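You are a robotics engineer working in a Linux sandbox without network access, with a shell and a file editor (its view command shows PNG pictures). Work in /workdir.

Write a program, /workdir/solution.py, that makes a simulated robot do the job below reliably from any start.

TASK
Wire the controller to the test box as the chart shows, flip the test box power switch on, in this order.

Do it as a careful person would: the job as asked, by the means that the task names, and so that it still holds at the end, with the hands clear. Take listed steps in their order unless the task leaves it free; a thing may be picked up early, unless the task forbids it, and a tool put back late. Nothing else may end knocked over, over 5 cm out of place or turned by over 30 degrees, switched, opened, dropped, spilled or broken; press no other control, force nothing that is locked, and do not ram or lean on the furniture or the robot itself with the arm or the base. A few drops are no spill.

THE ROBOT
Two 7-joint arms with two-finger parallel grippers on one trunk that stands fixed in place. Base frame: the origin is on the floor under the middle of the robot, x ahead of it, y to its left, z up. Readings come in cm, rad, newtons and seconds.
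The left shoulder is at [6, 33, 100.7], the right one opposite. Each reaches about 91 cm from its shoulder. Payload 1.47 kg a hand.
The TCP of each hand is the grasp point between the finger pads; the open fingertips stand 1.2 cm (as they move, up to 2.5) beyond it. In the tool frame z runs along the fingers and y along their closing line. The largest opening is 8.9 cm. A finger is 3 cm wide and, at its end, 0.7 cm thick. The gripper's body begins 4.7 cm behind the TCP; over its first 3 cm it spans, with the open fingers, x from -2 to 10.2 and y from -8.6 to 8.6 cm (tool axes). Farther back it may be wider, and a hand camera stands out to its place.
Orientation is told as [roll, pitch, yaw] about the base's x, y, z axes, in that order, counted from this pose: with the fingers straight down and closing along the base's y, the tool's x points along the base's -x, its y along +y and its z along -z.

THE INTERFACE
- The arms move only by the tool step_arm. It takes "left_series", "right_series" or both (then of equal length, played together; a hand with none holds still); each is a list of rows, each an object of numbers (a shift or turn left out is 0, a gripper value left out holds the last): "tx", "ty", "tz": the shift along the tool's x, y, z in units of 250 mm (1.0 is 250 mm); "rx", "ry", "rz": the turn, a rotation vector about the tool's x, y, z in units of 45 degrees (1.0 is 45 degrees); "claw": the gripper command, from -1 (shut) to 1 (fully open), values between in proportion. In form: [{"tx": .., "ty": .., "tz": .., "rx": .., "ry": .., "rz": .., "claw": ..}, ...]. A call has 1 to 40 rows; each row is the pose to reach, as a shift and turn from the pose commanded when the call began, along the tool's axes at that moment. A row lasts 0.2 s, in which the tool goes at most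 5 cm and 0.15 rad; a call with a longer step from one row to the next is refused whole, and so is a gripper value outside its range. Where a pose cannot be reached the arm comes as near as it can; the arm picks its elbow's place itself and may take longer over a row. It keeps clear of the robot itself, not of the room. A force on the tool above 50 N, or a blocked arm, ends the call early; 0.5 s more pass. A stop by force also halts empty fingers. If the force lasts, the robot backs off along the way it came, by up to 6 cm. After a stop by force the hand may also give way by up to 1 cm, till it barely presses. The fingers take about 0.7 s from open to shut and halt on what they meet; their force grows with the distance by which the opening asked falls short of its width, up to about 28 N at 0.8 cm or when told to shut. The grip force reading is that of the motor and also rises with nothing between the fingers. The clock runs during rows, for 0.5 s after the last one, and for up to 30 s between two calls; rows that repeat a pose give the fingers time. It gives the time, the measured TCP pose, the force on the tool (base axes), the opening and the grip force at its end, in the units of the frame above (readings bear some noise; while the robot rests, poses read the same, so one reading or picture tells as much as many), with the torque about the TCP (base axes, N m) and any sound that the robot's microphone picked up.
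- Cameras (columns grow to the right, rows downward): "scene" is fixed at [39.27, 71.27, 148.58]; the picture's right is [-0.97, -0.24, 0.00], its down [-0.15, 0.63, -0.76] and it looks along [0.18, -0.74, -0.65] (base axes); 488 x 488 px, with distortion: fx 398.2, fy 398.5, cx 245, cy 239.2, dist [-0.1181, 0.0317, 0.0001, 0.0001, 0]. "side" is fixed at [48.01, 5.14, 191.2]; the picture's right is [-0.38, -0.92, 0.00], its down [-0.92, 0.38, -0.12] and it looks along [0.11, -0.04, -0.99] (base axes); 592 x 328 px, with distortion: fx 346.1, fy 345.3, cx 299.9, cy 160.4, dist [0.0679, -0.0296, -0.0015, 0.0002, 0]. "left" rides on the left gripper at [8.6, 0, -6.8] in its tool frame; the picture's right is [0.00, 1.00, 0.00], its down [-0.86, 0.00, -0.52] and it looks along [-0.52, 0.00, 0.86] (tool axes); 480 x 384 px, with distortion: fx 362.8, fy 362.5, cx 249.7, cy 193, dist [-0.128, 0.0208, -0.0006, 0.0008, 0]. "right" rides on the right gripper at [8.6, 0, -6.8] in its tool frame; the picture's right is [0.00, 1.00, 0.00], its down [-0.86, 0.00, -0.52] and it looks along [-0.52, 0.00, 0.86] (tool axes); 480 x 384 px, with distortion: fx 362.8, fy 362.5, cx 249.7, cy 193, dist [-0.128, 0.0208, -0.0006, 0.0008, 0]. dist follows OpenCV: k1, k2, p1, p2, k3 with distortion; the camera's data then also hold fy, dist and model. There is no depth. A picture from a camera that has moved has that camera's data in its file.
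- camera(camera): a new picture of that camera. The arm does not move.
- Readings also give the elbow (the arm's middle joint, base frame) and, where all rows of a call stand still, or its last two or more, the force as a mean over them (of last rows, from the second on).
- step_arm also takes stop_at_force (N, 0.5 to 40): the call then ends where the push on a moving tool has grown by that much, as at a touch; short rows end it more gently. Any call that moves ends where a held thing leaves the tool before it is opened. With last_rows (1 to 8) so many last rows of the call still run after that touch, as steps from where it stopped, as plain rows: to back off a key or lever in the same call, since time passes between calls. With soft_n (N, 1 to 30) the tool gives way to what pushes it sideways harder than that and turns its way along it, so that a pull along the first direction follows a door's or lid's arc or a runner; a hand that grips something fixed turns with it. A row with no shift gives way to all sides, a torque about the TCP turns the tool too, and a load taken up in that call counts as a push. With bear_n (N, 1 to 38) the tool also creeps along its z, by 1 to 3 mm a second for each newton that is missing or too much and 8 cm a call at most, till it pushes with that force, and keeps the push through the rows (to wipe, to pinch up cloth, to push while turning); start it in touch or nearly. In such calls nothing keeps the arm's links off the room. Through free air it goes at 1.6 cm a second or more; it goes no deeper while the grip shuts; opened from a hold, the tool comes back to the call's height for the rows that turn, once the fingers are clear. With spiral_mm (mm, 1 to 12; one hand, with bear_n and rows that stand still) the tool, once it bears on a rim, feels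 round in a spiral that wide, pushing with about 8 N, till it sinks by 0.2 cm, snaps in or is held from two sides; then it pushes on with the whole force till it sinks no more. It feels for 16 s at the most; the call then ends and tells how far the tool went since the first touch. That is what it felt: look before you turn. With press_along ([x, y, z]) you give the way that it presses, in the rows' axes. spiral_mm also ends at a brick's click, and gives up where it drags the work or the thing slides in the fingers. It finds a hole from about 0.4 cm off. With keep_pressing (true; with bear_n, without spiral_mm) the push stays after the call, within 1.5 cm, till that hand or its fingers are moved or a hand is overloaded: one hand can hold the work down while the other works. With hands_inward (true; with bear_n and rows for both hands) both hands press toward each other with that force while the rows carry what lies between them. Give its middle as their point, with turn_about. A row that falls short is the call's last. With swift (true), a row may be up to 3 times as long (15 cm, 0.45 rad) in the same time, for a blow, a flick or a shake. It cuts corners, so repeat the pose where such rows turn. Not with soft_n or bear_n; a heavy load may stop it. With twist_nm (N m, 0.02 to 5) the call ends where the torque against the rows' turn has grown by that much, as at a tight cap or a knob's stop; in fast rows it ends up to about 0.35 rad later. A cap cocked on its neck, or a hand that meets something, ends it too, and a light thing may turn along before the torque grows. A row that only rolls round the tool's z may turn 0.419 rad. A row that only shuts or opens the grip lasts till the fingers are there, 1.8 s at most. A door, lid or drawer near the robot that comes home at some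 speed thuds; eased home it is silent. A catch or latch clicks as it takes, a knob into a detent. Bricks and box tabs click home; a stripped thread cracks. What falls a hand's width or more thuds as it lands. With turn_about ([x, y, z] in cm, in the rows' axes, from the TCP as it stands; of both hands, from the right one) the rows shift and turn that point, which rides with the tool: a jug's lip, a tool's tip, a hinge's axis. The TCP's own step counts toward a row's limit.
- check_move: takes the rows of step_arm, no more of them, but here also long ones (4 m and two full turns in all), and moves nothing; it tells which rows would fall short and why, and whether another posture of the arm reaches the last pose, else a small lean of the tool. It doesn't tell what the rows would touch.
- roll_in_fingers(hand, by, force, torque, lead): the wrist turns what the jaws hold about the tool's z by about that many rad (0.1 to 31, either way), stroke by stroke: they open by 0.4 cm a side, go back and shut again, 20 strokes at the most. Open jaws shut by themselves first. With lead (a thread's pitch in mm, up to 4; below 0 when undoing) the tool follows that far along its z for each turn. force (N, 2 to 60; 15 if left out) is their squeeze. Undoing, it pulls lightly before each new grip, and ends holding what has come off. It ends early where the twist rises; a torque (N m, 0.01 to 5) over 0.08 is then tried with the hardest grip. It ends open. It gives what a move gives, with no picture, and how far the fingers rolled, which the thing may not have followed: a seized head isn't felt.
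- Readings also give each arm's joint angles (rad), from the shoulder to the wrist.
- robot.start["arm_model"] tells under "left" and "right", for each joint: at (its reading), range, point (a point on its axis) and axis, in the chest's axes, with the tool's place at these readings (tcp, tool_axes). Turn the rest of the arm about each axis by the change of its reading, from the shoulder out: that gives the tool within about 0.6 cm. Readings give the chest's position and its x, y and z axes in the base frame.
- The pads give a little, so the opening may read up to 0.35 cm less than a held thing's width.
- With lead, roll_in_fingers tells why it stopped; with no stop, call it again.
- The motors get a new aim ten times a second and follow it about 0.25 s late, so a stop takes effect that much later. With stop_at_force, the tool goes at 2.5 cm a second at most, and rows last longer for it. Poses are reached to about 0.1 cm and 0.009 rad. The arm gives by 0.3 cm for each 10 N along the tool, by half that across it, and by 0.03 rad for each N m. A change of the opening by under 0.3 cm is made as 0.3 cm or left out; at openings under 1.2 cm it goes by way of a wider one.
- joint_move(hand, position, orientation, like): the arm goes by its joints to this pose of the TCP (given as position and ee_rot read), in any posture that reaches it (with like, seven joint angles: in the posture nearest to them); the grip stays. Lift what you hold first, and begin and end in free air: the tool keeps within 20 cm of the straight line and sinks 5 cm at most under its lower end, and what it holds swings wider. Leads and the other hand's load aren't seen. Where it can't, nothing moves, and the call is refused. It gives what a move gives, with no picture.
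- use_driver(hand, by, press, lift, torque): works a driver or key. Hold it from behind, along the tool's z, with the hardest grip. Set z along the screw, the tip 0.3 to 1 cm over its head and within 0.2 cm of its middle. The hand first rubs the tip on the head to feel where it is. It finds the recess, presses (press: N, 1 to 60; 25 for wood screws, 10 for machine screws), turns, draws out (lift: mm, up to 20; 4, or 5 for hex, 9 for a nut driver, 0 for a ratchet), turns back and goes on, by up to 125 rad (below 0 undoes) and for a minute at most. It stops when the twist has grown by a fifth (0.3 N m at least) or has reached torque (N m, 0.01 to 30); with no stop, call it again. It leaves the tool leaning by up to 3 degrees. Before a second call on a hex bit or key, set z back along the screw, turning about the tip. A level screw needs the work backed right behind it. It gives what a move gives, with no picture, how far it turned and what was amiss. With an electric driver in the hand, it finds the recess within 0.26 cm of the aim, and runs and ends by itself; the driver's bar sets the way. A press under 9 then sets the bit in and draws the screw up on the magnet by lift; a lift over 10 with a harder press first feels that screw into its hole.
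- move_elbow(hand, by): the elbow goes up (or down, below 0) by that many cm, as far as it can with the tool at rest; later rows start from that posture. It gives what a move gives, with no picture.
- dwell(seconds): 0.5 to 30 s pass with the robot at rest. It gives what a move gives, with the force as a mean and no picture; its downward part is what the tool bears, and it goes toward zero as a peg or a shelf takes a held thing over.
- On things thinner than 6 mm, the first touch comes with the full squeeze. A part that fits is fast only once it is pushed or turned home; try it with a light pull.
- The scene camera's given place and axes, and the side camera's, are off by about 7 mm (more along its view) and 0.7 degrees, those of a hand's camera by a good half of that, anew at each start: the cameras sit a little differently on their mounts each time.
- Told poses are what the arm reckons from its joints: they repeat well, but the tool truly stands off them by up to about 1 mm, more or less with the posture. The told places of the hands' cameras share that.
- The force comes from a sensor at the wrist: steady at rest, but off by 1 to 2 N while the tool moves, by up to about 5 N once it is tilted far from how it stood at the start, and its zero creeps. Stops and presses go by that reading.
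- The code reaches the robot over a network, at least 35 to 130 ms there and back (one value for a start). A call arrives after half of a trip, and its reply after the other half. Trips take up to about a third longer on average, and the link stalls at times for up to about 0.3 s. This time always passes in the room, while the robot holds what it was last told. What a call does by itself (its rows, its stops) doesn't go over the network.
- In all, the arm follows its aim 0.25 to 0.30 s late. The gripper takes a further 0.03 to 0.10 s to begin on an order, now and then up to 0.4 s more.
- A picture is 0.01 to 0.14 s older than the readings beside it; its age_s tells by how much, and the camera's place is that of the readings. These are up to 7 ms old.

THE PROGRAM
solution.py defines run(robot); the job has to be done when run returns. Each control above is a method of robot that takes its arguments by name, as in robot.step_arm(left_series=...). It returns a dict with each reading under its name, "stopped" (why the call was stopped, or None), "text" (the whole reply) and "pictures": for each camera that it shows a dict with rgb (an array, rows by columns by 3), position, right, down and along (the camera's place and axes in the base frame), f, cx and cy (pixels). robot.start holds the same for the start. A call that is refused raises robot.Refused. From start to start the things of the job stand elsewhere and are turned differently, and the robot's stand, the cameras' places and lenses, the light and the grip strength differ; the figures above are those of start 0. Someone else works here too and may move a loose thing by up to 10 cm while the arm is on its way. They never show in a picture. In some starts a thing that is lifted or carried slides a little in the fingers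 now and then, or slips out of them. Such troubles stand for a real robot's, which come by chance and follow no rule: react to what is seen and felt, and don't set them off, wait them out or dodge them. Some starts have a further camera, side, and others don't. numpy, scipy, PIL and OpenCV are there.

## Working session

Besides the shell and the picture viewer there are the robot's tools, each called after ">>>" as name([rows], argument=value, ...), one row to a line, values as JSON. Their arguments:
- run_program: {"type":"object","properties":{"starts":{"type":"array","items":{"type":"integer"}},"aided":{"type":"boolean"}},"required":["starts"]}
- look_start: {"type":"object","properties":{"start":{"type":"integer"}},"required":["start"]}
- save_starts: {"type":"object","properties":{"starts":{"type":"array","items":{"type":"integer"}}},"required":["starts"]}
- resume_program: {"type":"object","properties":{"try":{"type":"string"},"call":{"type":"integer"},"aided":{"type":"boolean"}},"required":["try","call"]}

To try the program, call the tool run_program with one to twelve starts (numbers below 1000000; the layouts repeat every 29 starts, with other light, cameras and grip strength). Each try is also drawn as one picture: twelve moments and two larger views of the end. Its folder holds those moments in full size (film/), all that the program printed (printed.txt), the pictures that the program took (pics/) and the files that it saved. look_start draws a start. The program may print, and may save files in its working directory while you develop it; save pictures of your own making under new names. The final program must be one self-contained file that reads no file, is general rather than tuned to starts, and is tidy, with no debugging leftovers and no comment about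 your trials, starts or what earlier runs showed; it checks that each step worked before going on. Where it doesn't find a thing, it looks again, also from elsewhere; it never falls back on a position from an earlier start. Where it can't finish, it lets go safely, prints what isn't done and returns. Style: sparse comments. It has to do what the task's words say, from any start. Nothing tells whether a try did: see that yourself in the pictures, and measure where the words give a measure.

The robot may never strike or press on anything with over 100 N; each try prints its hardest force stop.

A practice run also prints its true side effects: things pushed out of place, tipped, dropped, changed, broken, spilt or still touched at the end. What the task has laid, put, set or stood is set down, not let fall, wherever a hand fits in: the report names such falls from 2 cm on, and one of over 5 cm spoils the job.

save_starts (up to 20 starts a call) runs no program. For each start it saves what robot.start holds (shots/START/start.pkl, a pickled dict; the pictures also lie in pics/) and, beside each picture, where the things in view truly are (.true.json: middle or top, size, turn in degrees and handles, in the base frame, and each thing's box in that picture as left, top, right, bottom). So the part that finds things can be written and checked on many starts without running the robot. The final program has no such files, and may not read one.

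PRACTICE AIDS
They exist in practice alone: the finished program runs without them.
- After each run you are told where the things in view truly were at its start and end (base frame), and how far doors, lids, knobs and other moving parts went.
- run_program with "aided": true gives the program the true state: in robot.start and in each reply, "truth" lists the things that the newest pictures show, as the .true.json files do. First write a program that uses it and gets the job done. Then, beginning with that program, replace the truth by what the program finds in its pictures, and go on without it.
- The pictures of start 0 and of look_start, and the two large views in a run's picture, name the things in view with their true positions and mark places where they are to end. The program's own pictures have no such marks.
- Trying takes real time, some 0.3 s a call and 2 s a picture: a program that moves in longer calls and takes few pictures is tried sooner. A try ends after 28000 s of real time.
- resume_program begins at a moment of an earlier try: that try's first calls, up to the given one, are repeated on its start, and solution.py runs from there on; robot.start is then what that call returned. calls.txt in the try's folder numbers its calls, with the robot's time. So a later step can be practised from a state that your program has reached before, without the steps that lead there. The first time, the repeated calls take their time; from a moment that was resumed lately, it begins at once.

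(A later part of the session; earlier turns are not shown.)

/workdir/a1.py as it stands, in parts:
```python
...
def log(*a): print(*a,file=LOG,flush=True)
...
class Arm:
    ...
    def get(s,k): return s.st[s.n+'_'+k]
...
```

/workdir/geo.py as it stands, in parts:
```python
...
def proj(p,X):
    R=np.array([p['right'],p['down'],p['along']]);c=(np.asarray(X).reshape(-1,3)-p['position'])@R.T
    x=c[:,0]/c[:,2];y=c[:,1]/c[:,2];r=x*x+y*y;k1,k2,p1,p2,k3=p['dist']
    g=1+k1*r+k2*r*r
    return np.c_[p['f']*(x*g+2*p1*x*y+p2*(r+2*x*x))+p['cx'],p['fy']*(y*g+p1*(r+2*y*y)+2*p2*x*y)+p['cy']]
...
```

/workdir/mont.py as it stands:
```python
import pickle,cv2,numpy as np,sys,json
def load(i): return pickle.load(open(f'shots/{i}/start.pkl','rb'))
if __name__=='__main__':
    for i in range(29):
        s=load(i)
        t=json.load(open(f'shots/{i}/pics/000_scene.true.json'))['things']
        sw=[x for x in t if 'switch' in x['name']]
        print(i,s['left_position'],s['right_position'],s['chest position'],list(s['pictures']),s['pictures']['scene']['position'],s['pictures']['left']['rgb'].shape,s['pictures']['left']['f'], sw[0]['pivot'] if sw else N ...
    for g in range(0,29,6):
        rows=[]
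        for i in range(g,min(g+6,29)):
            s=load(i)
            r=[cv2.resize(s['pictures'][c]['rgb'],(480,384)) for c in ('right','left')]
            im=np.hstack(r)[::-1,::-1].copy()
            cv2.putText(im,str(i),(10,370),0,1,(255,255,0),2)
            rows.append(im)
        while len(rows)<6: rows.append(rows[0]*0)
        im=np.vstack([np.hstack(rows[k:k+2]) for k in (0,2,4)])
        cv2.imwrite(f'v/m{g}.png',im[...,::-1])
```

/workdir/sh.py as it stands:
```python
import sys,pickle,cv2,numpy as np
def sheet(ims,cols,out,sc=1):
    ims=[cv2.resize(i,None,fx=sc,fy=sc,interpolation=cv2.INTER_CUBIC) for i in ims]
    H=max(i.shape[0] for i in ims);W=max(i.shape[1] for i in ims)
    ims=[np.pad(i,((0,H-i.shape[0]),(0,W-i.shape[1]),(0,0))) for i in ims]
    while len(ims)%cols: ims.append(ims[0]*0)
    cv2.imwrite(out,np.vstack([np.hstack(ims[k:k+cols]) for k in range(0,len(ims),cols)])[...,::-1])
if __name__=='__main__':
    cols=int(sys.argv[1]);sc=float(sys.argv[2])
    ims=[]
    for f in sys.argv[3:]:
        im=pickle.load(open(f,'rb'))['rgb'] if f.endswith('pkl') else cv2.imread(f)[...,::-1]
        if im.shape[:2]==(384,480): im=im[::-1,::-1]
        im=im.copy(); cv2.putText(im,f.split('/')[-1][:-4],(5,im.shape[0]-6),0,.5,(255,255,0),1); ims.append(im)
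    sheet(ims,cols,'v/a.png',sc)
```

View /workdir/v/a.png

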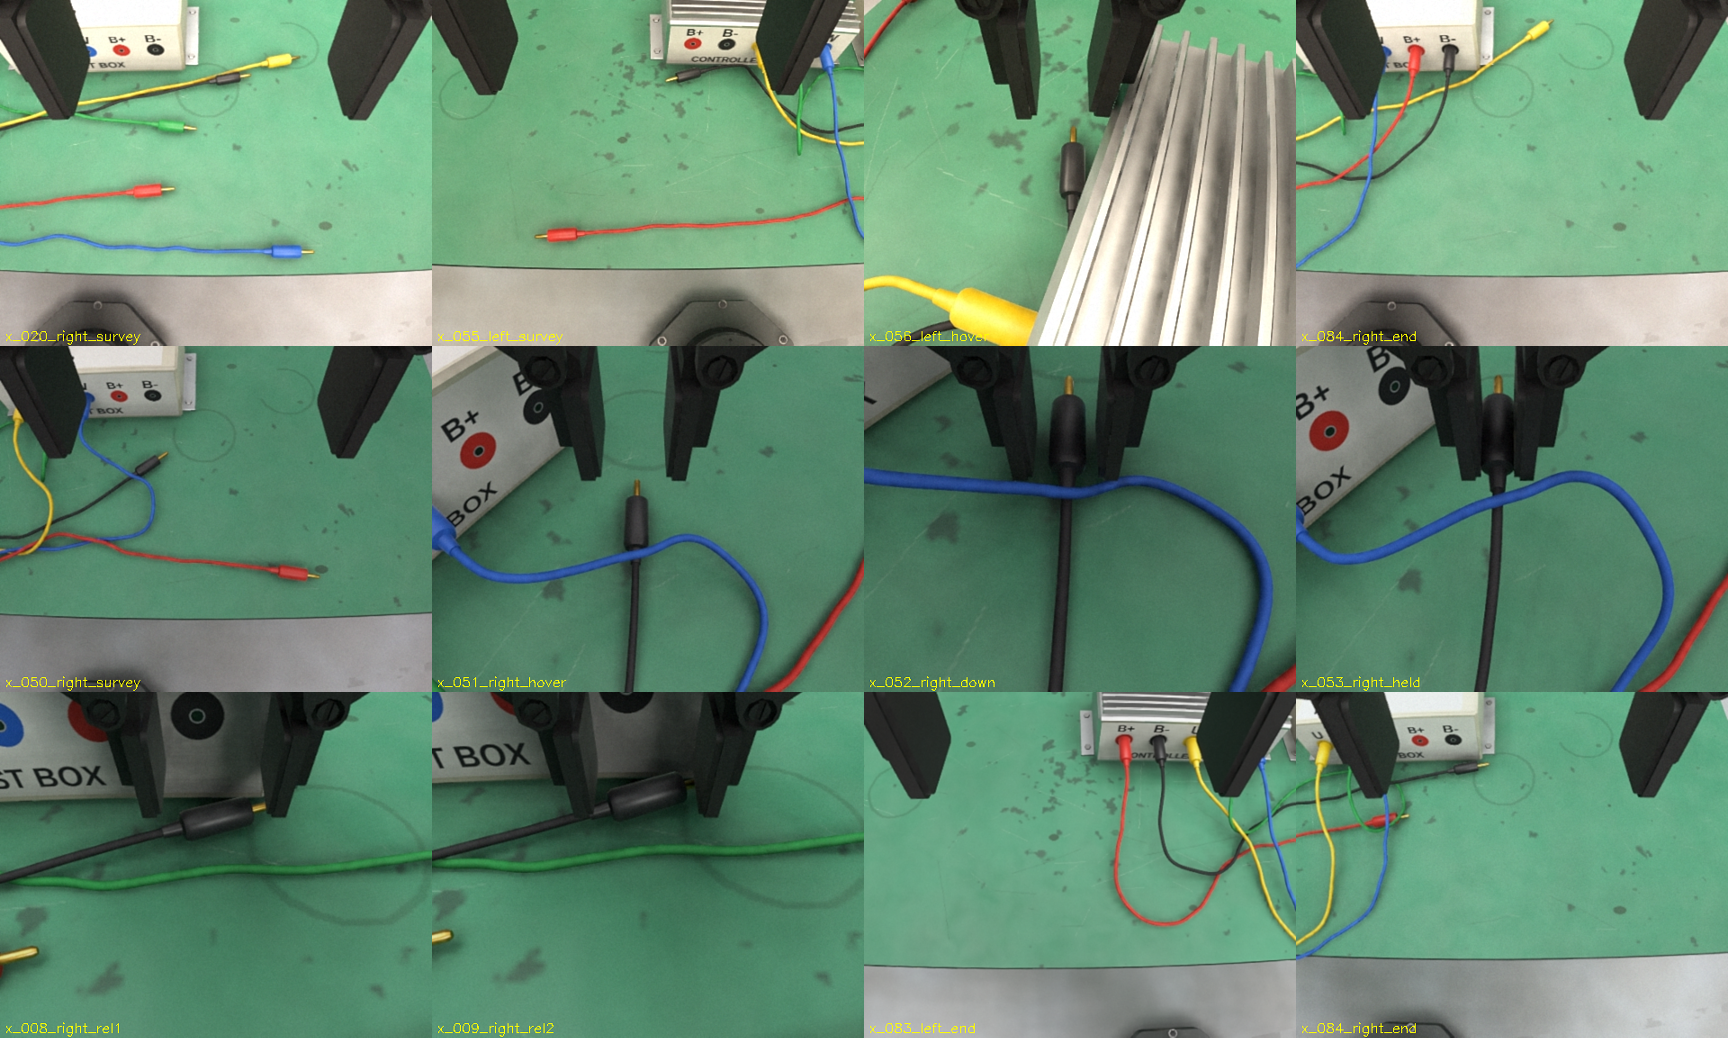

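```bash
cd /workdir; for s in 11 4 26; do ls -l --time-style=full-iso runs/009_start$s/{x_001*,x_040*,log.txt,film.png} | awk '{print $7,$9}'; done
cat > cstat.py <<'E'
from geo import *
import matplotlib
E
cat > cstat.py <<'E'
from geo import *
from sh import sheet
COL=dict(red=(255,0,0),yellow=(220,200,0),green=(0,200,0),blue=(0,0,255),black=(0,0,0))
W=np.full((800,1600,3),255,np.uint8);D={}
for i in range(29):
    s=load(i);T=json.load(open(f'shots/{i}/pics/000_scene.true.json'))['things']
    for c in ('left','right'):
        p=s['pictures'][c];L=np.log(cv2.GaussianBlur(p['rgb'].astype(np.float32),(0,0),.7)+8)
        u=L[...,0]-L[...,1];v=L[...,2]-L[...,1]
        m=(u<-.3)&(v<-.1);tab=np.median(L[m],0)
        if c=='left' or i%3==0: print(i,c,np.exp(tab).round()-8,end='; ')
        N=L-tab
        for t in T:
            if 'plug' not in t['name']: continue
            uv=proj(p,t['centre'])[0]
            if not(10<uv[0]<470 and 10<uv[1]<250): continue
            x,y=uv.round().astype(int);w=N[y-8:y+9,x-8:x+9].reshape(-1,3);col=t['name'].split()[0]
            ch=w-w.mean(1,keepdims=True);d=np.linalg.norm(ch,axis=1)
            if col=='black': d=-w[:,1]
            q=np.median(w[np.argsort(-d)[15:50]],0);D.setdefault(col,[]).append(q)
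            cv2.circle(W,(int(300+(q[0]-q[1])*200),int(400-(q[2]-q[1])*200)),3,COL[col],-1)
            cv2.circle(W,(int(1100+(q[0]-q[1])*200),int(200-(q[1])*300)),3,COL[col],-1)
        w=N[130:250].reshape(-1,3)[::301]
        for q in w: cv2.circle(W,(int(300+(q[0]-q[1])*200),int(400-(q[2]-q[1])*200)),0,(150,150,150));cv2.circle(W,(int(1100+(q[0]-q[1])*200),int(200-(q[1])*300)),0,(150,150,150))
print()
for k,v in D.items(): v=np.array(v);f=np.c_[v[:,0]-v[:,1],v[:,2]-v[:,1],v[:,1]];print(k,np.median(f,0).round(2),f.std(0).round(2))
cv2.imwrite('v/a.png',cv2.resize(W,None,fx=.7,fy=.7,interpolation=cv2.INTER_AREA)[...,::-1])
E
python3 cstat.py
```

```text
00:00:00.000000000 runs/009_start11/film.png
10:05:47.536992256 runs/009_start11/log.txt
09:55:44.938269504 runs/009_start11/x_001_left_rel0.pkl
10:01:12.338127638 runs/009_start11/x_040_right_out.pkl
00:00:00.000000000 runs/009_start4/film.png
10:06:20.749354761 runs/009_start4/log.txt
09:55:43.047939702 runs/009_start4/x_001_left_survey.pkl
10:01:47.069343217 runs/009_start4/x_040_right_aim.pkl
00:00:00.000000000 runs/009_start26/film.png
10:05:18.224966800 runs/009_start26/log.txt
09:55:43.706922603 runs/009_start26/x_001_left_rel0.pkl
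10:00:10.388355408 runs/009_start26/x_040_right_out.pkl
0 left [ 98. 166. 120.]; 0 right [ 83. 141. 104.]; 1 left [58. 84. 58.]; 2 left [105. 174. 135.]; 3 left [ 78. 130.  96.]; 3 right [ 82. 132.  99.]; 4 left [ 99. 161. 124.]; 5 left [ 79. 139. 108.]; 6 left [ 98. 157. 124.]; 6 right [ 93. 157. 124.]; 7 left [ 96. 151. 110.]; 8 left [101. 162. 123.]; 9 left [ 83. 142. 109.]; 9 right [ 96. 150. 105.]; 10 left [119. 185. 146.]; 11 left [116. 179. 130.]; 12 left [114. 175. 139.]; 12 right [112. 177. 142.]; 13 left [ 78. 137. 104.]; 14 left [ 75. 128.  98.]; 15 left [101. 162. 134.]; 15 right [120. 196. 161.]; 16 left [ 78. 126.  97.]; 17 left [ 91. 146. 111.]; 18 left [ 89. 150. 119.]; 18 right [ 99. 166. 133.]; 19 left [ 86. 149. 118.]; 20 left [105. 163. 124.]; 21 left [107. 168. 127.]; 21 right [100. 154. 117.]; 22 left [ 99. 140.  84.]; 23 left [102. 158. 115.]; 24 left [112. 180. 146.]; 24 right [109. 181. 146.]; 25 left [ 99. 165. 123.]; 26 left [103. 170. 135.]; 27 left [110. 168. 128.]; 27 right [120. 185. 147.]; 28 left [ 95. 157. 118.]; 
blue [-0.01  0.78 -0.35] [0.08 0.13 0.07]
red [ 1.43  0.13 -0.69] [0.08 0.06 0.08]
yellow [ 0.61 -0.85  0.22] [0.05 0.13 0.07]
black [ 0.36  0.16 -0.88] [0.06 0.04 0.1 ]
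green [-0.31 -0.31 -0.1 ] [0.2  0.11 0.1 ]
```

View /workdir/v/a.png

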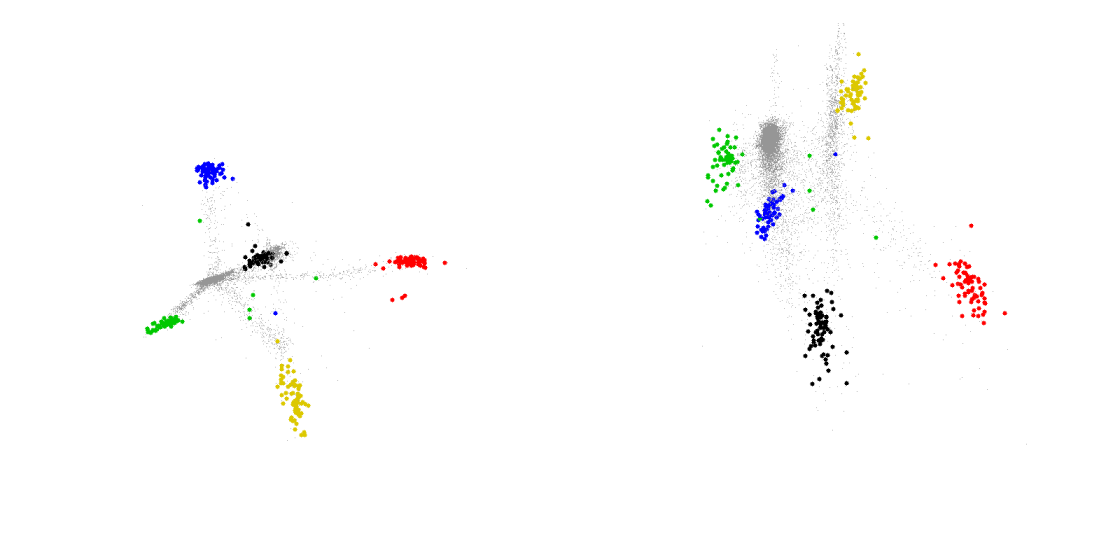

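```bash
mkdir -p /workdir/src; cd /workdir/src; cat > p1_head.py <<'E'
"""Wire the controller to the test box, like to like, then turn the test box on.

The left hand serves the controller and the right hand the test box.
Lengths are in cm and angles in degrees.
"""
import itertools
import re
from collections import Counter
from dataclasses import dataclass

import cv2
import numpy as np
from scipy import ndimage
from scipy.optimize import least_squares, minimize
from scipy.spatial.transform import Rotation

COLOURS = ("red", "black", "yellow", "green", "blue")
SIDE = {"left": 1, "right": -1}
OTHER = {"left": "right", "right": "left"}
UP = np.array([0.0, 0.0, 1.0])
FINGERS_DOWN = np.diag([-1.0, 1.0, -1.0])

# Boxes, in their own frames: origin at the middle socket, x into the box, z up.
BOX_NAME = {"left": "controller", "right": "test box"}
SOCKET_ORDER = {"left": COLOURS, "right": ("yellow", "green", "blue", "red", "black")}
SOCKET_PITCH = 4.2
SOCKET_HEIGHT = 4.5
RING_RADIUS = 1.07
BOX_FAR_CORNER = {"left": (9.0, 11.6, 2.9), "right": (11.0, 12.0, 4.5)}
KNOB_TOP = np.array([5.5, 4.0, 6.9])

# Plugs, along their axis from the middle of the body.
PIN_TIP, BODY_HALF, TAIL_END = 3.15, 1.55, -2.5
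PIN_RADIUS, BODY_RADIUS, TAIL_RADIUS = 0.2, 0.65, 0.28
LEAD_SPAN = 55.0

FULL_OPENING = 8.88


class GiveUp(Exception):
    pass


def unit(v):
    v = np.asarray(v, float)
    return v / np.linalg.norm(v, axis=-1, keepdims=True)


def grid(*ranges):
    return np.stack(np.meshgrid(*ranges, indexing="ij"), -1).reshape(-1, len(ranges))


def ramp(x, low, high):
    return np.clip((x - low) / (high - low), 0, 1)


def direction(yaw):
    return np.array([np.cos(np.radians(yaw)), np.sin(np.radians(yaw)), 0.0])


def heading(v):
    return np.degrees(np.arctan2(v[1], v[0]))


def turned(axis, angle):
    return Rotation.from_rotvec(unit(axis) * np.radians(angle)).as_matrix()


def attitude(yaw, lean=0.0, roll=0.0):
    """Tool axes; a positive lean swings the fingers away from the camera's side."""
    return Rotation.from_euler("xyz", [roll, -lean, yaw], degrees=True).as_matrix() @ FINGERS_DOWN


@dataclass
class Frame:
    origin: np.ndarray
    axes: np.ndarray

    @staticmethod
    def placing(local, point, axes):
        """The frame with these axes that puts a local point at a given point."""
        return Frame(point - axes @ np.asarray(local, float), axes)

    def outer(self, local):
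        return self.origin + np.asarray(local, float) @ self.axes.T

    def inner(self, points):
        return (np.asarray(points, float) - self.origin) @ self.axes

    def shifted(self, by):
        return Frame(self.origin + by, self.axes)


class Box(Frame):
    def __init__(self, hand, middle, yaw):
        super().__init__(np.array(middle, float), turned(UP, yaw))
        self.hand, self.yaw = hand, yaw
        self.inward = self.axes[:, 0]
        self.bench = self.origin[2] - SOCKET_HEIGHT
        depth, half, top = BOX_FAR_CORNER[hand]
        self.low, self.high = np.array([0, -half, -SOCKET_HEIGHT]), np.array([depth, half, top])

    def socket(self, colour):
        return self.outer([0, (2 - SOCKET_ORDER[self.hand].index(colour)) * SOCKET_PITCH, 0])

    def corners(self):
        return self.outer(grid(*zip(self.low, self.high)))

    def distance(self, points):
        excess = np.abs(self.inner(points) - (self.low + self.high) / 2) - (self.high - self.low) / 2
        return np.linalg.norm(np.maximum(excess, 0), axis=-1) + np.minimum(excess.max(-1), 0)


@dataclass
class Plug:
    colour: str
    middle: np.ndarray
    axis: np.ndarray
    score: float = 0.0

    def at(self, along):
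        return self.middle + np.multiply.outer(along, self.axis)

    def frame(self):
        return Frame(self.middle, turned(UP, heading(self.axis)))

    def distance(self, points):
        along = np.clip((points - self.middle) @ self.axis, -BODY_HALF, BODY_HALF)
        return np.linalg.norm(points - self.at(along), axis=-1) - BODY_RADIUS


def finger_reach(opening):
    return 2.5 - 1.3 * (max(opening - 1.5, 0) / 7.4) ** 2


def finger_corners(opening, sign):
    tip, inner = finger_reach(opening), opening / 2
    profile = [(inner, tip), (inner + 0.7, tip), (inner + 1.4, tip - 1.15),
               (inner + 1.8, tip - 4.4), (inner, tip - 4.4)]
    return np.array([(x, sign * y, z) for x in (-1.5, 1.5) for y, z in profile])


def gripper_points(opening):
    """Points on the outside of the fingers, links, housing and camera, in tool axes."""
    tip, inner = finger_reach(opening), opening / 2
    outlines = [(1.5, [(inner, tip), (inner + 0.7, tip), (inner + 1.4, tip - 1.15), (inner + 1.8, tip - 4.4)]),
                (0.8, [(inner + 1.8, tip - 3.6), (inner + 5.2, tip - 6.5), (inner + 4.8, tip - 8.0)])]
    parts = []
    for half, line in outlines:
        line = np.concatenate([np.linspace(a, b, 5) for a, b in zip(line, line[1:])])
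        parts += [np.c_[np.full(len(line), x), sign * line[:, 0], line[:, 1]]
                  for x in np.linspace(-half, half, 3) for sign in (-1, 1)]
    parts.append(grid([-2.4, 0, 2.4], np.linspace(-5.3, 5.3, 7), [-4.7, -6, -7.5]))
    parts.append(grid([-5.8, -4.5], [-2.5, 0, 2.5], [-8.2]))
    parts.append(grid([7, 8.6, 10.3], [-1.6, 1.6], [-4.7, -6.5]))
    return np.concatenate(parts)


E
cat > p2_see.py <<'E'
def colour_maps(rgb):
    """How much each pixel looks like each material, judged against the bench's green."""
    smooth = cv2.GaussianBlur(rgb.astype(np.float32), (0, 0), 0.8)
    log = np.log(smooth + 8)
    warm, cool = log[..., 0] - log[..., 1], log[..., 2] - log[..., 1]
    bench = (warm < -0.15) & (warm + cool < -0.4) & (smooth[..., 1] > 45)
    log = log - np.median(log[bench] if bench.sum() > 500 else log.reshape(-1, 3), axis=0)
    warm, cool, light = log[..., 0] - log[..., 1], log[..., 2] - log[..., 1], log[..., 1]
    maps = {"red": ramp(warm + 0.5 * np.minimum(cool, 0), 0.6, 1.05) * ramp(cool, -0.45, -0.2),
            "yellow": ramp(-cool, 0.15, 0.55) * ramp(warm, 0.1, 0.35),
            "blue": ramp(cool - 0.45 * np.maximum(warm, 0), 0.2, 0.55),
            "green": ramp(-(warm + cool) / 2, 0.07, 0.24) * ramp(-warm, -0.05, 0.08),
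            "brass": ramp(warm - cool, 0.3, 0.8) * ramp(warm, 0.1, 0.35) * ramp(-cool, -0.05, 0.2)}
    grey = ramp(warm + cool, 0.2, 0.42) * (1 - np.max([maps[c] for c in maps], axis=0))
    maps["black"] = grey * ramp(-light, 0.3, 0.62)
    maps["pale"] = ramp(warm + cool, 0.35, 0.5) * (grey - maps["black"])
    maps["whiteness"] = smooth.min(-1)
    return maps


class View:
    def __init__(self, picture, mount):
        axes = np.array([picture["right"], picture["down"], picture["along"]], float).T
        self.told = Frame(np.array(picture["position"], float), Rotation.from_matrix(axes).as_matrix())
        self.focal = np.array([picture["f"], picture.get("fy", picture["f"])])
        self.centre = np.array([picture["cx"], picture["cy"]])
        self.dist = np.array(picture.get("dist", np.zeros(5)), float)
        self.maps = colour_maps(picture["rgb"])
        self.seen = np.ones(picture["rgb"].shape[:2], np.float32)
        self.remount(mount)

    def remount(self, mount):
        """Correct the told place by a shift and a turn in the camera's own axes."""
        self.eye = Frame(self.told.outer(mount[:3]), self.told.axes @ Rotation.from_rotvec(mount[3:]).as_matrix())

    def project(self, points):
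        local = self.eye.inner(points)
        x, y = (np.clip(local[..., i] / np.maximum(local[..., 2], 0.1), -1.1, 1.1) for i in (0, 1))
        k1, k2, p1, p2, k3 = self.dist
        r = x * x + y * y
        gain = 1 + r * (k1 + r * (k2 + r * k3))
        return np.stack([x * gain + 2 * p1 * x * y + p2 * (r + 2 * x * x),
                         y * gain + 2 * p2 * x * y + p1 * (r + 2 * y * y)], -1) * self.focal + self.centre

    def on_level(self, pixels, height):
        flat = (np.reshape(pixels, (-1, 1, 2)) - self.centre) / self.focal
        flat = cv2.undistortPoints(flat, np.eye(3), self.dist).reshape(-1, 2)
        rays = np.c_[flat, np.ones(len(flat))] @ self.eye.axes.T
        return self.eye.origin + rays * (height - self.eye.origin[2]) / np.minimum(rays[:, 2:], -1e-3)

    def sample(self, image, points):
        pixels = self.project(points)
        image = self.maps[image] if isinstance(image, str) else image
        return ndimage.map_coordinates(image, [pixels[..., 1], pixels[..., 0]], order=1)

    def hide(self, points, margin=3):
        """Blank out whatever lies within the outline of these points."""
        hull = cv2.convexHull(np.round(self.project(points)).astype(np.int32))
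        cv2.fillConvexPoly(self.seen, hull, 0)
        cv2.polylines(self.seen, [hull], True, 0, 2 * margin + 1)
        for name in COLOURS + ("brass", "pale"):
            self.maps[name] = self.maps[name] * self.seen

    def others(self, colour):
        return np.max([self.maps[c] for c in COLOURS if c != colour], axis=0)


def ring_candidates(view, colour):
    labels, count = ndimage.label(view.maps[colour] > 0.5)
    found = []
    for index, window in enumerate(ndimage.find_objects(labels), 1):
        window = tuple(slice(max(s.start - 5, 0), s.stop + 5) for s in window)
        blob = ndimage.binary_fill_holes(labels[window] == index)
        rim = ndimage.binary_dilation(blob, iterations=4) & ~ndimage.binary_dilation(blob, iterations=2)
        if 20 < blob.sum() < 3000 and rim.any() and view.maps["pale"][window][rim].mean() > 0.45:
            row, column = ndimage.center_of_mass(blob)
            found.append((column + window[1].start, row + window[0].start))
    return np.reshape(found, (-1, 2))


def find_box(view, hand):
    """The nearest level row of rings in this box's colour order, or None."""
    rings = [ring_candidates(view, colour) for colour in SOCKET_ORDER[hand]]
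    eye, best = view.eye.origin, None
    for i, j in ((0, 4), (0, 3), (1, 4)):
        for pair in itertools.product(rings[i], rings[j]):
            a, b = view.on_level(np.array(pair), eye[2] - 1) - eye
            scale = (j - i) * SOCKET_PITCH / max(np.linalg.norm(a - b), 1e-6)
            box = Box(hand, eye + scale * (a + (b - a) * (2 - i) / (j - i)), heading(a - b) - 90)
            pixels = view.project([box.socket(colour) for colour in SOCKET_ORDER[hand]])
            slack = 0.13 * np.linalg.norm(pixels[1] - pixels[2])
            hits = sum(len(r) > 0 and np.linalg.norm(r - p, axis=1).min() < slack for r, p in zip(rings, pixels))
            near = np.linalg.norm(box.origin[:2])
            if hits >= 4 and near < 90 and box.inner(eye)[0] < 0 and (best is None or near < best[0]):
                best = near, box
    return best and best[1]


def measure_rings(view, box, search):
    """The pixel at the middle of each socket ring that is in full view."""
    step = 0.05
    offsets = np.arange(-28, 29) * step
    radius = np.hypot(*np.meshgrid(offsets, offsets))
    inside = ramp(0.14 - np.abs(radius - RING_RADIUS + 0.14), 0, 0.07)
    outside = ramp(0.14 - np.abs(radius - RING_RADIUS - 0.14), 0, 0.07)
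    inside, outside = (np.float32(k / k.sum()) for k in (inside, outside))
    span = np.arange(-28 - int(search / step), 29 + int(search / step)) * step
    patch = grid([0], span, span).reshape(len(span), len(span), 3) @ box.axes.T
    found = {}
    for colour in SOCKET_ORDER[box.hand]:
        points = box.socket(colour) + patch

        def response(image, kernel):
            return cv2.matchTemplate(view.sample(image, points), kernel, cv2.TM_CCORR)

        likeness = response(colour, inside) + response("pale", outside)
        contrast = response("whiteness", outside - inside) * (likeness > likeness.max() - 0.35)
        i, j = np.unravel_index(contrast.argmax(), contrast.shape)
        if not (0 < i < len(contrast) - 1 and 0 < j < len(contrast) - 1):
            continue
        if response(colour, inside)[i, j] < 0.45 or response(view.seen, outside)[i, j] < 0.999:
            continue
        fine = [0.5 * (a - c) / (a - 2 * b + c) for a, b, c in (contrast[i - 1:i + 2, j], contrast[i, j - 1:j + 2])]
        found[colour] = view.project(points[i + 28, j + 28] + box.axes[:, 1:] @ fine * step)
    return found


def adjust(sightings, box, mount):
    """Fit the box's place and the camera's mounting error to all rings seen so far."""
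    spread = np.array([0.35, 0.35, 0.45, 0.008, 0.008, 0.008])

    def residuals(x):
        trial, errors = Box(box.hand, x[6:9], x[9]), [x[:6] / spread]
        for view, rings in sightings:
            view.remount(x[:6])
            errors += [(view.project(trial.socket(c)) - pixel) / 0.7 for c, pixel in rings.items()]
        return np.concatenate(errors)

    fit = least_squares(residuals, np.r_[mount, box.origin, box.yaw], loss="soft_l1", f_scale=2.0,
                        x_scale=np.r_[spread, 1, 1, 1, 1])
    return Box(box.hand, fit.x[6:9], fit.x[9]), fit.x[:6]


class Outline:
    """Pairs of points just inside and just outside a plug's outline, as seen from a camera."""

    def __init__(self, held):
        arc = np.radians(np.linspace(-50, 50, 7) if held else np.linspace(-70, 70, 8))
        rows = []  # along the axis, radius, angle from the axis, on the pin, weight
        for sign in (-1, 1):
            side = sign * np.pi / 2
            rows += [(s, PIN_RADIUS, side, 1, 1.0) for s in np.linspace(PIN_TIP - 0.7, PIN_TIP - 0.2, 3)]
            rows += [(s, TAIL_RADIUS, side, 0, 1.0) for s in np.linspace(TAIL_END + 0.1, TAIL_END + 0.4, 2)]
            if not held:
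                rows += [(s, BODY_RADIUS, side, 0, 1.0) for s in np.linspace(-1.3, 1.3, 8)]
        rows += [(PIN_TIP - 0.08, PIN_RADIUS, a, 1, 2.0) for a in (-0.4, 0, 0.4)]
        rows += [(BODY_HALF - 0.08, BODY_RADIUS, a, 0, 1.3) for a in arc if abs(a) > 0.4]
        rows += [(-BODY_HALF + 0.04, BODY_RADIUS, np.pi - a, 0, 1.3) for a in arc if abs(a) > 0.5]
        self.along, self.radius, self.angle, pin, weight = np.array(rows).T
        self.pin, self.weight = pin > 0, weight / weight.sum()

    def pairs(self, view, middle, axis, pixels):
        middle, axis = middle[..., None, :], axis[..., None, :]
        centres = middle + self.along[:, None] * axis
        sight = centres - view.eye.origin
        gap = pixels * np.linalg.norm(sight, axis=-1, keepdims=True) / view.focal[0]
        sight = unit(sight)
        across = unit(np.cross(axis, sight))
        ahead = np.cross(sight, across)
        oblique = np.abs(np.sum(axis * sight, -1, keepdims=True))
        sin, cos = np.sin(self.angle)[:, None], np.cos(self.angle)[:, None]
        edge = centres + self.radius[:, None] * (sin * across + cos * oblique * ahead)
        normal = unit(sin * (oblique + 0.05) * across + cos * ahead)
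        return edge - normal * np.minimum(gap, 0.8 * self.radius[:, None]), edge + normal * gap

    def contrast(self, view, colour, middle, axis, pixels=1.5):
        inner, outer = self.pairs(view, middle, axis, pixels)
        total = 0.0
        for name, part in ((colour, ~self.pin), ("brass", self.pin)):
            step = view.sample(name, inner[..., part, :]) - view.sample(name, outer[..., part, :])
            total = total + step @ self.weight[part]
        return total


LYING, HELD = Outline(held=False), Outline(held=True)


def polish(cost, start, steps):
    simplex = np.vstack([start, start + np.diag(steps)])
    return minimize(cost, start, method="Nelder-Mead",
                    options={"initial_simplex": simplex, "xatol": 5e-3, "fatol": 1e-4, "maxfev": 250}).x


def plug_likeness(view, colour, middle, axis):
    """Outline contrast, helped by a filled body, a pin that ends and a lead that goes on."""
    def line(name, start, stop, aside=0.0):
        along = np.linspace(start, stop, 5)[:, None]
        points = (middle + aside * np.cross(UP, axis))[..., None, :] + along * axis[..., None, :]
        return view.sample(name, points).mean(-1)

    def lead(sign):
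        return np.max([line(colour, sign * 3.6, sign * 4.4, a) for a in (-0.5, -0.25, 0, 0.25, 0.5)], axis=0)

    body = np.mean([line(colour, -1.2, 1.2, a) for a in (-0.35, 0, 0.35)], axis=0)
    ends = line("brass", 2.3, 2.9) + line(colour, -1.9, -2.6) + lead(-1) - lead(1)
    return 0.55 * LYING.contrast(view, colour, middle, axis, 2.0) + 0.21 * body + 0.08 * ends


def find_plugs(view, colour, bench, around, radius):
    """Plugs of one colour that lie on the bench near a point, the clearest first."""
    step, height = 0.12, bench + BODY_RADIUS
    span = np.arange(-radius, radius, step)
    points = grid(around[0] + span, around[1] + span, [height]).reshape(len(span), len(span), 3)
    thick = cv2.GaussianBlur(view.sample(colour, points), (0, 0), 0.42 / step)
    thick[thick < ndimage.maximum_filter(thick, int(2.5 / step))] = 0
    trials = grid(np.linspace(-1.2, 1.2, 9), [-0.15, 0.15], np.radians(np.arange(0, 360, 8)))
    axes = np.c_[np.cos(trials[:, 2]), np.sin(trials[:, 2]), np.zeros(len(trials))]
    shifts = trials[:, :1] * axes + trials[:, 1:2] * np.cross(UP, axes)

    def placed(x):
        return np.array([x[0], x[1], height]), np.array([np.cos(x[2]), np.sin(x[2]), 0])

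    plugs = []
    for _ in range(8):
        peak = np.unravel_index(thick.argmax(), thick.shape)
        if thick[peak] < 0.42:
            break
        thick[np.linalg.norm(points - points[peak], axis=-1) < 1.5] = 0
        scores = plug_likeness(view, colour, points[peak] + shifts, axes)
        if scores.max() < 0.3:
            continue
        x = np.r_[(points[peak] + shifts[scores.argmax()])[:2], trials[scores.argmax(), 2]]
        for pixels in (2.5, 1.3):
            x = polish(lambda x: -LYING.contrast(view, colour, *placed(x), pixels), x, [0.12, 0.12, 0.06])
        plugs.append(Plug(colour, *placed(x), float(plug_likeness(view, colour, *placed(x)))))
    kept = []
    for plug in sorted(plugs, key=lambda p: -p.score):
        if plug.score > 0.42 and all(np.linalg.norm(plug.middle - p.middle) > 3 for p in kept):
            kept.append(plug)
    return kept


def find_held(view, tool, expected):
    """Where a plug sits between the fingers, in tool axes; it can slide and tip only in their plane."""
    tipped = np.arctan2(expected.axis[2], -expected.axis[0])

    def placed(x):
        x = np.moveaxis(x, -1, 0)
        axis = np.stack([-np.cos(x[3]), x[4], np.sin(x[3])], -1)
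        return np.stack(x[:3], -1), axis

    def merit(x, pixels):
        middle, axis = placed(x)
        grip_height = middle[..., 2] - axis[..., 2] * middle[..., 0] / axis[..., 0]
        doubt = (((grip_height - expected.middle[2]) / 0.25) ** 2 + (x[..., 1] / 0.2) ** 2
                 + (x[..., 4] / 0.02) ** 2 + ((x[..., 3] - tipped) / 0.3) ** 2)
        fit = HELD.contrast(view, expected.colour, tool.outer(middle), axis @ tool.axes.T, pixels)
        return fit - 0.02 * doubt

    trials = grid(expected.middle[0] + np.arange(-1.6, 1.61, 0.1), [-0.08, 0.08],
                  expected.middle[2] + np.array([-0.5, -0.25, 0, 0.2]), tipped + np.radians(np.arange(-24, 25, 3)), [0])
    x = trials[merit(trials, 4.0).argmax()]
    for pixels in (3.0, 1.5):
        x = polish(lambda x: -merit(x, pixels), x, [0.08, 0.05, 0.08, 0.03, 0.01])
    return Plug(expected.colour, *placed(x), float(merit(x, 2.5)))


E
cd ..; cat > tv1.py <<'E'
import json,time,sys
exec(open('src/p1_head.py').read()+open('src/p2_see.py').read())
from mont import load
def tool(st,h): return Frame(np.array(st[h+'_position']),Rotation.from_euler('xyz',st[h+'_ee_rot']).as_matrix()@FINGERS_DOWN)
if __name__=='__main__':
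  np.set_printoptions(precision=1,suppress=True)
  good=[];bad=[];miss=[]
  for i in range(29):
    s=load(i);T=json.load(open(f'shots/{i}/pics/000_scene.true.json'))['things']
    pv=np.array([x for x in T if 'switch' in x['name']][0]['pivot'])
    TB={'left':Box('left',[pv[0]-5.5,pv[1]+26,78.5],0),'right':Box('right',[pv[0]-5.5,pv[1]-4,78.5],0)}
    for h in SIDE:
        v=View(s['pictures'][h],np.zeros(6))
        for sg in(-1,1): v.hide(tool(s,h).outer(finger_corners(8.88,sg)),8)
        b=find_box(v,h)
        if b is None or np.linalg.norm(b.origin-TB[h].origin)>2: print(i,h,'box',b and (b.origin-TB[h].origin,b.yaw))
        for k in TB: v.hide(TB[k].corners())
        for c in COLOURS:
            P=find_plugs(v,c,74,[pv[0]-18,s[h+'_position'][1]],32)
            tr=[t for t in T if t['name']==c+' plug']
            for p in P:
                t=min(tr,key=lambda t:np.linalg.norm(p.at(.35)-t['centre']));d=np.linalg.norm(p.at(.35)-t['centre'])
                out=np.sign(t['centre'][1]-pv[1]-11)
                if d<1.7 and p.axis[1]*out>0: good.append((p.score,c,i,h));t['f']=1
                else: bad.append((round(p.score,2),c,i,h,p.middle,round(d,1)))
            for t in tr:
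                if not t.pop('f',0) and v.sample(v.seen,np.array(t['centre'])+grid([-1.5,1.5],[-4,4],[0])).min()>.99: miss.append((c,i,h,t['centre']))
  for c in COLOURS: print(c,np.percentile([g[0] for g in good if g[1]==c],[0,10,50,90])*100)
  print('bad',*bad,sep='\n');print('miss',*miss,sep='\n')
E
time python3 tv1.py
```

```text
8 left box (array([ -1.7, -20.3,   2. ]), np.float64(-0.08774013581847839))
10 left box (array([ -1. , -21. ,   1.3]), np.float64(2.690628862415963))
red [60.6 81.1 89.  93.5]
black [58.2 64.1 73.9 82.8]
yellow [73.1 79.2 84.6 89.8]
green [65.9 71.3 80.1 85.1]
blue [76.6 78.5 88.8 93.6]
bad
(0.53, 'red', 0, 'left', array([ 47.5, -24.3,  74.7]), np.float64(4.0))
(0.49, 'black', 0, 'left', array([38.8, 26.5, 74.7]), np.float64(16.9))
(0.44, 'black', 0, 'left', array([ 48. , -20.3,  74.7]), np.float64(16.1))
(0.44, 'black', 0, 'left', array([38.7,  8.9, 74.7]), np.float64(23.2))
(0.44, 'black', 0, 'left', array([38.7, -0.1, 74.7]), np.float64(30.6))
(0.44, 'black', 0, 'left', array([38.8, 36.3, 74.7]), np.float64(20.4))
(0.42, 'black', 0, 'left', array([ 38.8, -19.7,  74.7]), np.float64(18.8))
(0.51, 'yellow', 0, 'left', array([ 52.7, -17.6,  74.7]), np.float64(9.5))
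(0.5, 'yellow', 0, 'left', array([59. , 28.8, 74.7]), np.float64(5.9))
(0.48, 'yellow', 0, 'left', array([ 53.2, -14.1,  74.7]), np.float64(13.7))
(0.46, 'yellow', 0, 'left', array([54.2, -6.6, 74.7]), np.float64(21.3))
(0.44, 'yellow', 0, 'left', array([57. , 18.4, 74.7]), np.float64(15.8))
(0.43, 'green', 0, 'left', array([ 59.7, -23.7,  74.7]), np.float64(15.5))
(0.6, 'blue', 0, 'left', array([ 37.6, -20.3,  74.7]), np.float64(33.0))
(0.56, 'blue', 0, 'left', array([37.7, 28.6, 74.7]), np.float64(16.8))
(0.5, 'black', 0, 'right', array([37.9, 11.8, 74.7]), np.float64(22.1))
(0.43, 'black', 0, 'right', array([38.5, -7.5, 74.7]), np.float64(30.0))
(0.43, 'yellow', 0, 'right', array([56. ,  6.2, 74.7]), np.float64(28.7))
(0.57, 'blue', 0, 'right', array([ 38.1, -39.9,  74.7]), np.float64(19.7))
(0.5, 'red', 1, 'left', array([ 62.4, -19.1,  74.7]), np.float64(6.6))
(0.45, 'red', 1, 'left', array([61.3, -1.1, 74.7]), np.float64(24.6))
(0.45, 'black', 1, 'left', array([39. , 29.1, 74.7]), np.float64(18.2))
(0.71, 'blue', 1, 'left', array([ 38.3, -23.8,  74.7]), np.float64(12.4))
(0.64, 'blue', 1, 'left', array([38.2, 29.5, 74.7]), np.float64(5.7))
(0.44, 'red', 1, 'right', array([61.2, -1.1, 74.7]), np.float64(24.6))
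(0.64, 'black', 1, 'right', array([ 73.7, -42.7,  74.7]), np.float64(18.6))
(0.59, 'black', 1, 'right', array([ 86.2, -42.6,  74.7]), np.float64(30.7))
(0.56, 'black', 1, 'right', array([ 80.2, -42.6,  74.7]), np.float64(25.0))
(0.52, 'black', 1, 'right', array([39.4, 16.8, 74.7]), np.float64(20.3))
(0.46, 'yellow', 1, 'right', array([ 60.9, -29.5,  74.7]), np.float64(17.0))
(0.56, 'blue', 1, 'right', array([ 37.4, -37.2,  74.7]), np.float64(8.7))
(0.53, 'blue', 1, 'right', array([37.9, 16.4, 74.7]), np.float64(13.3))
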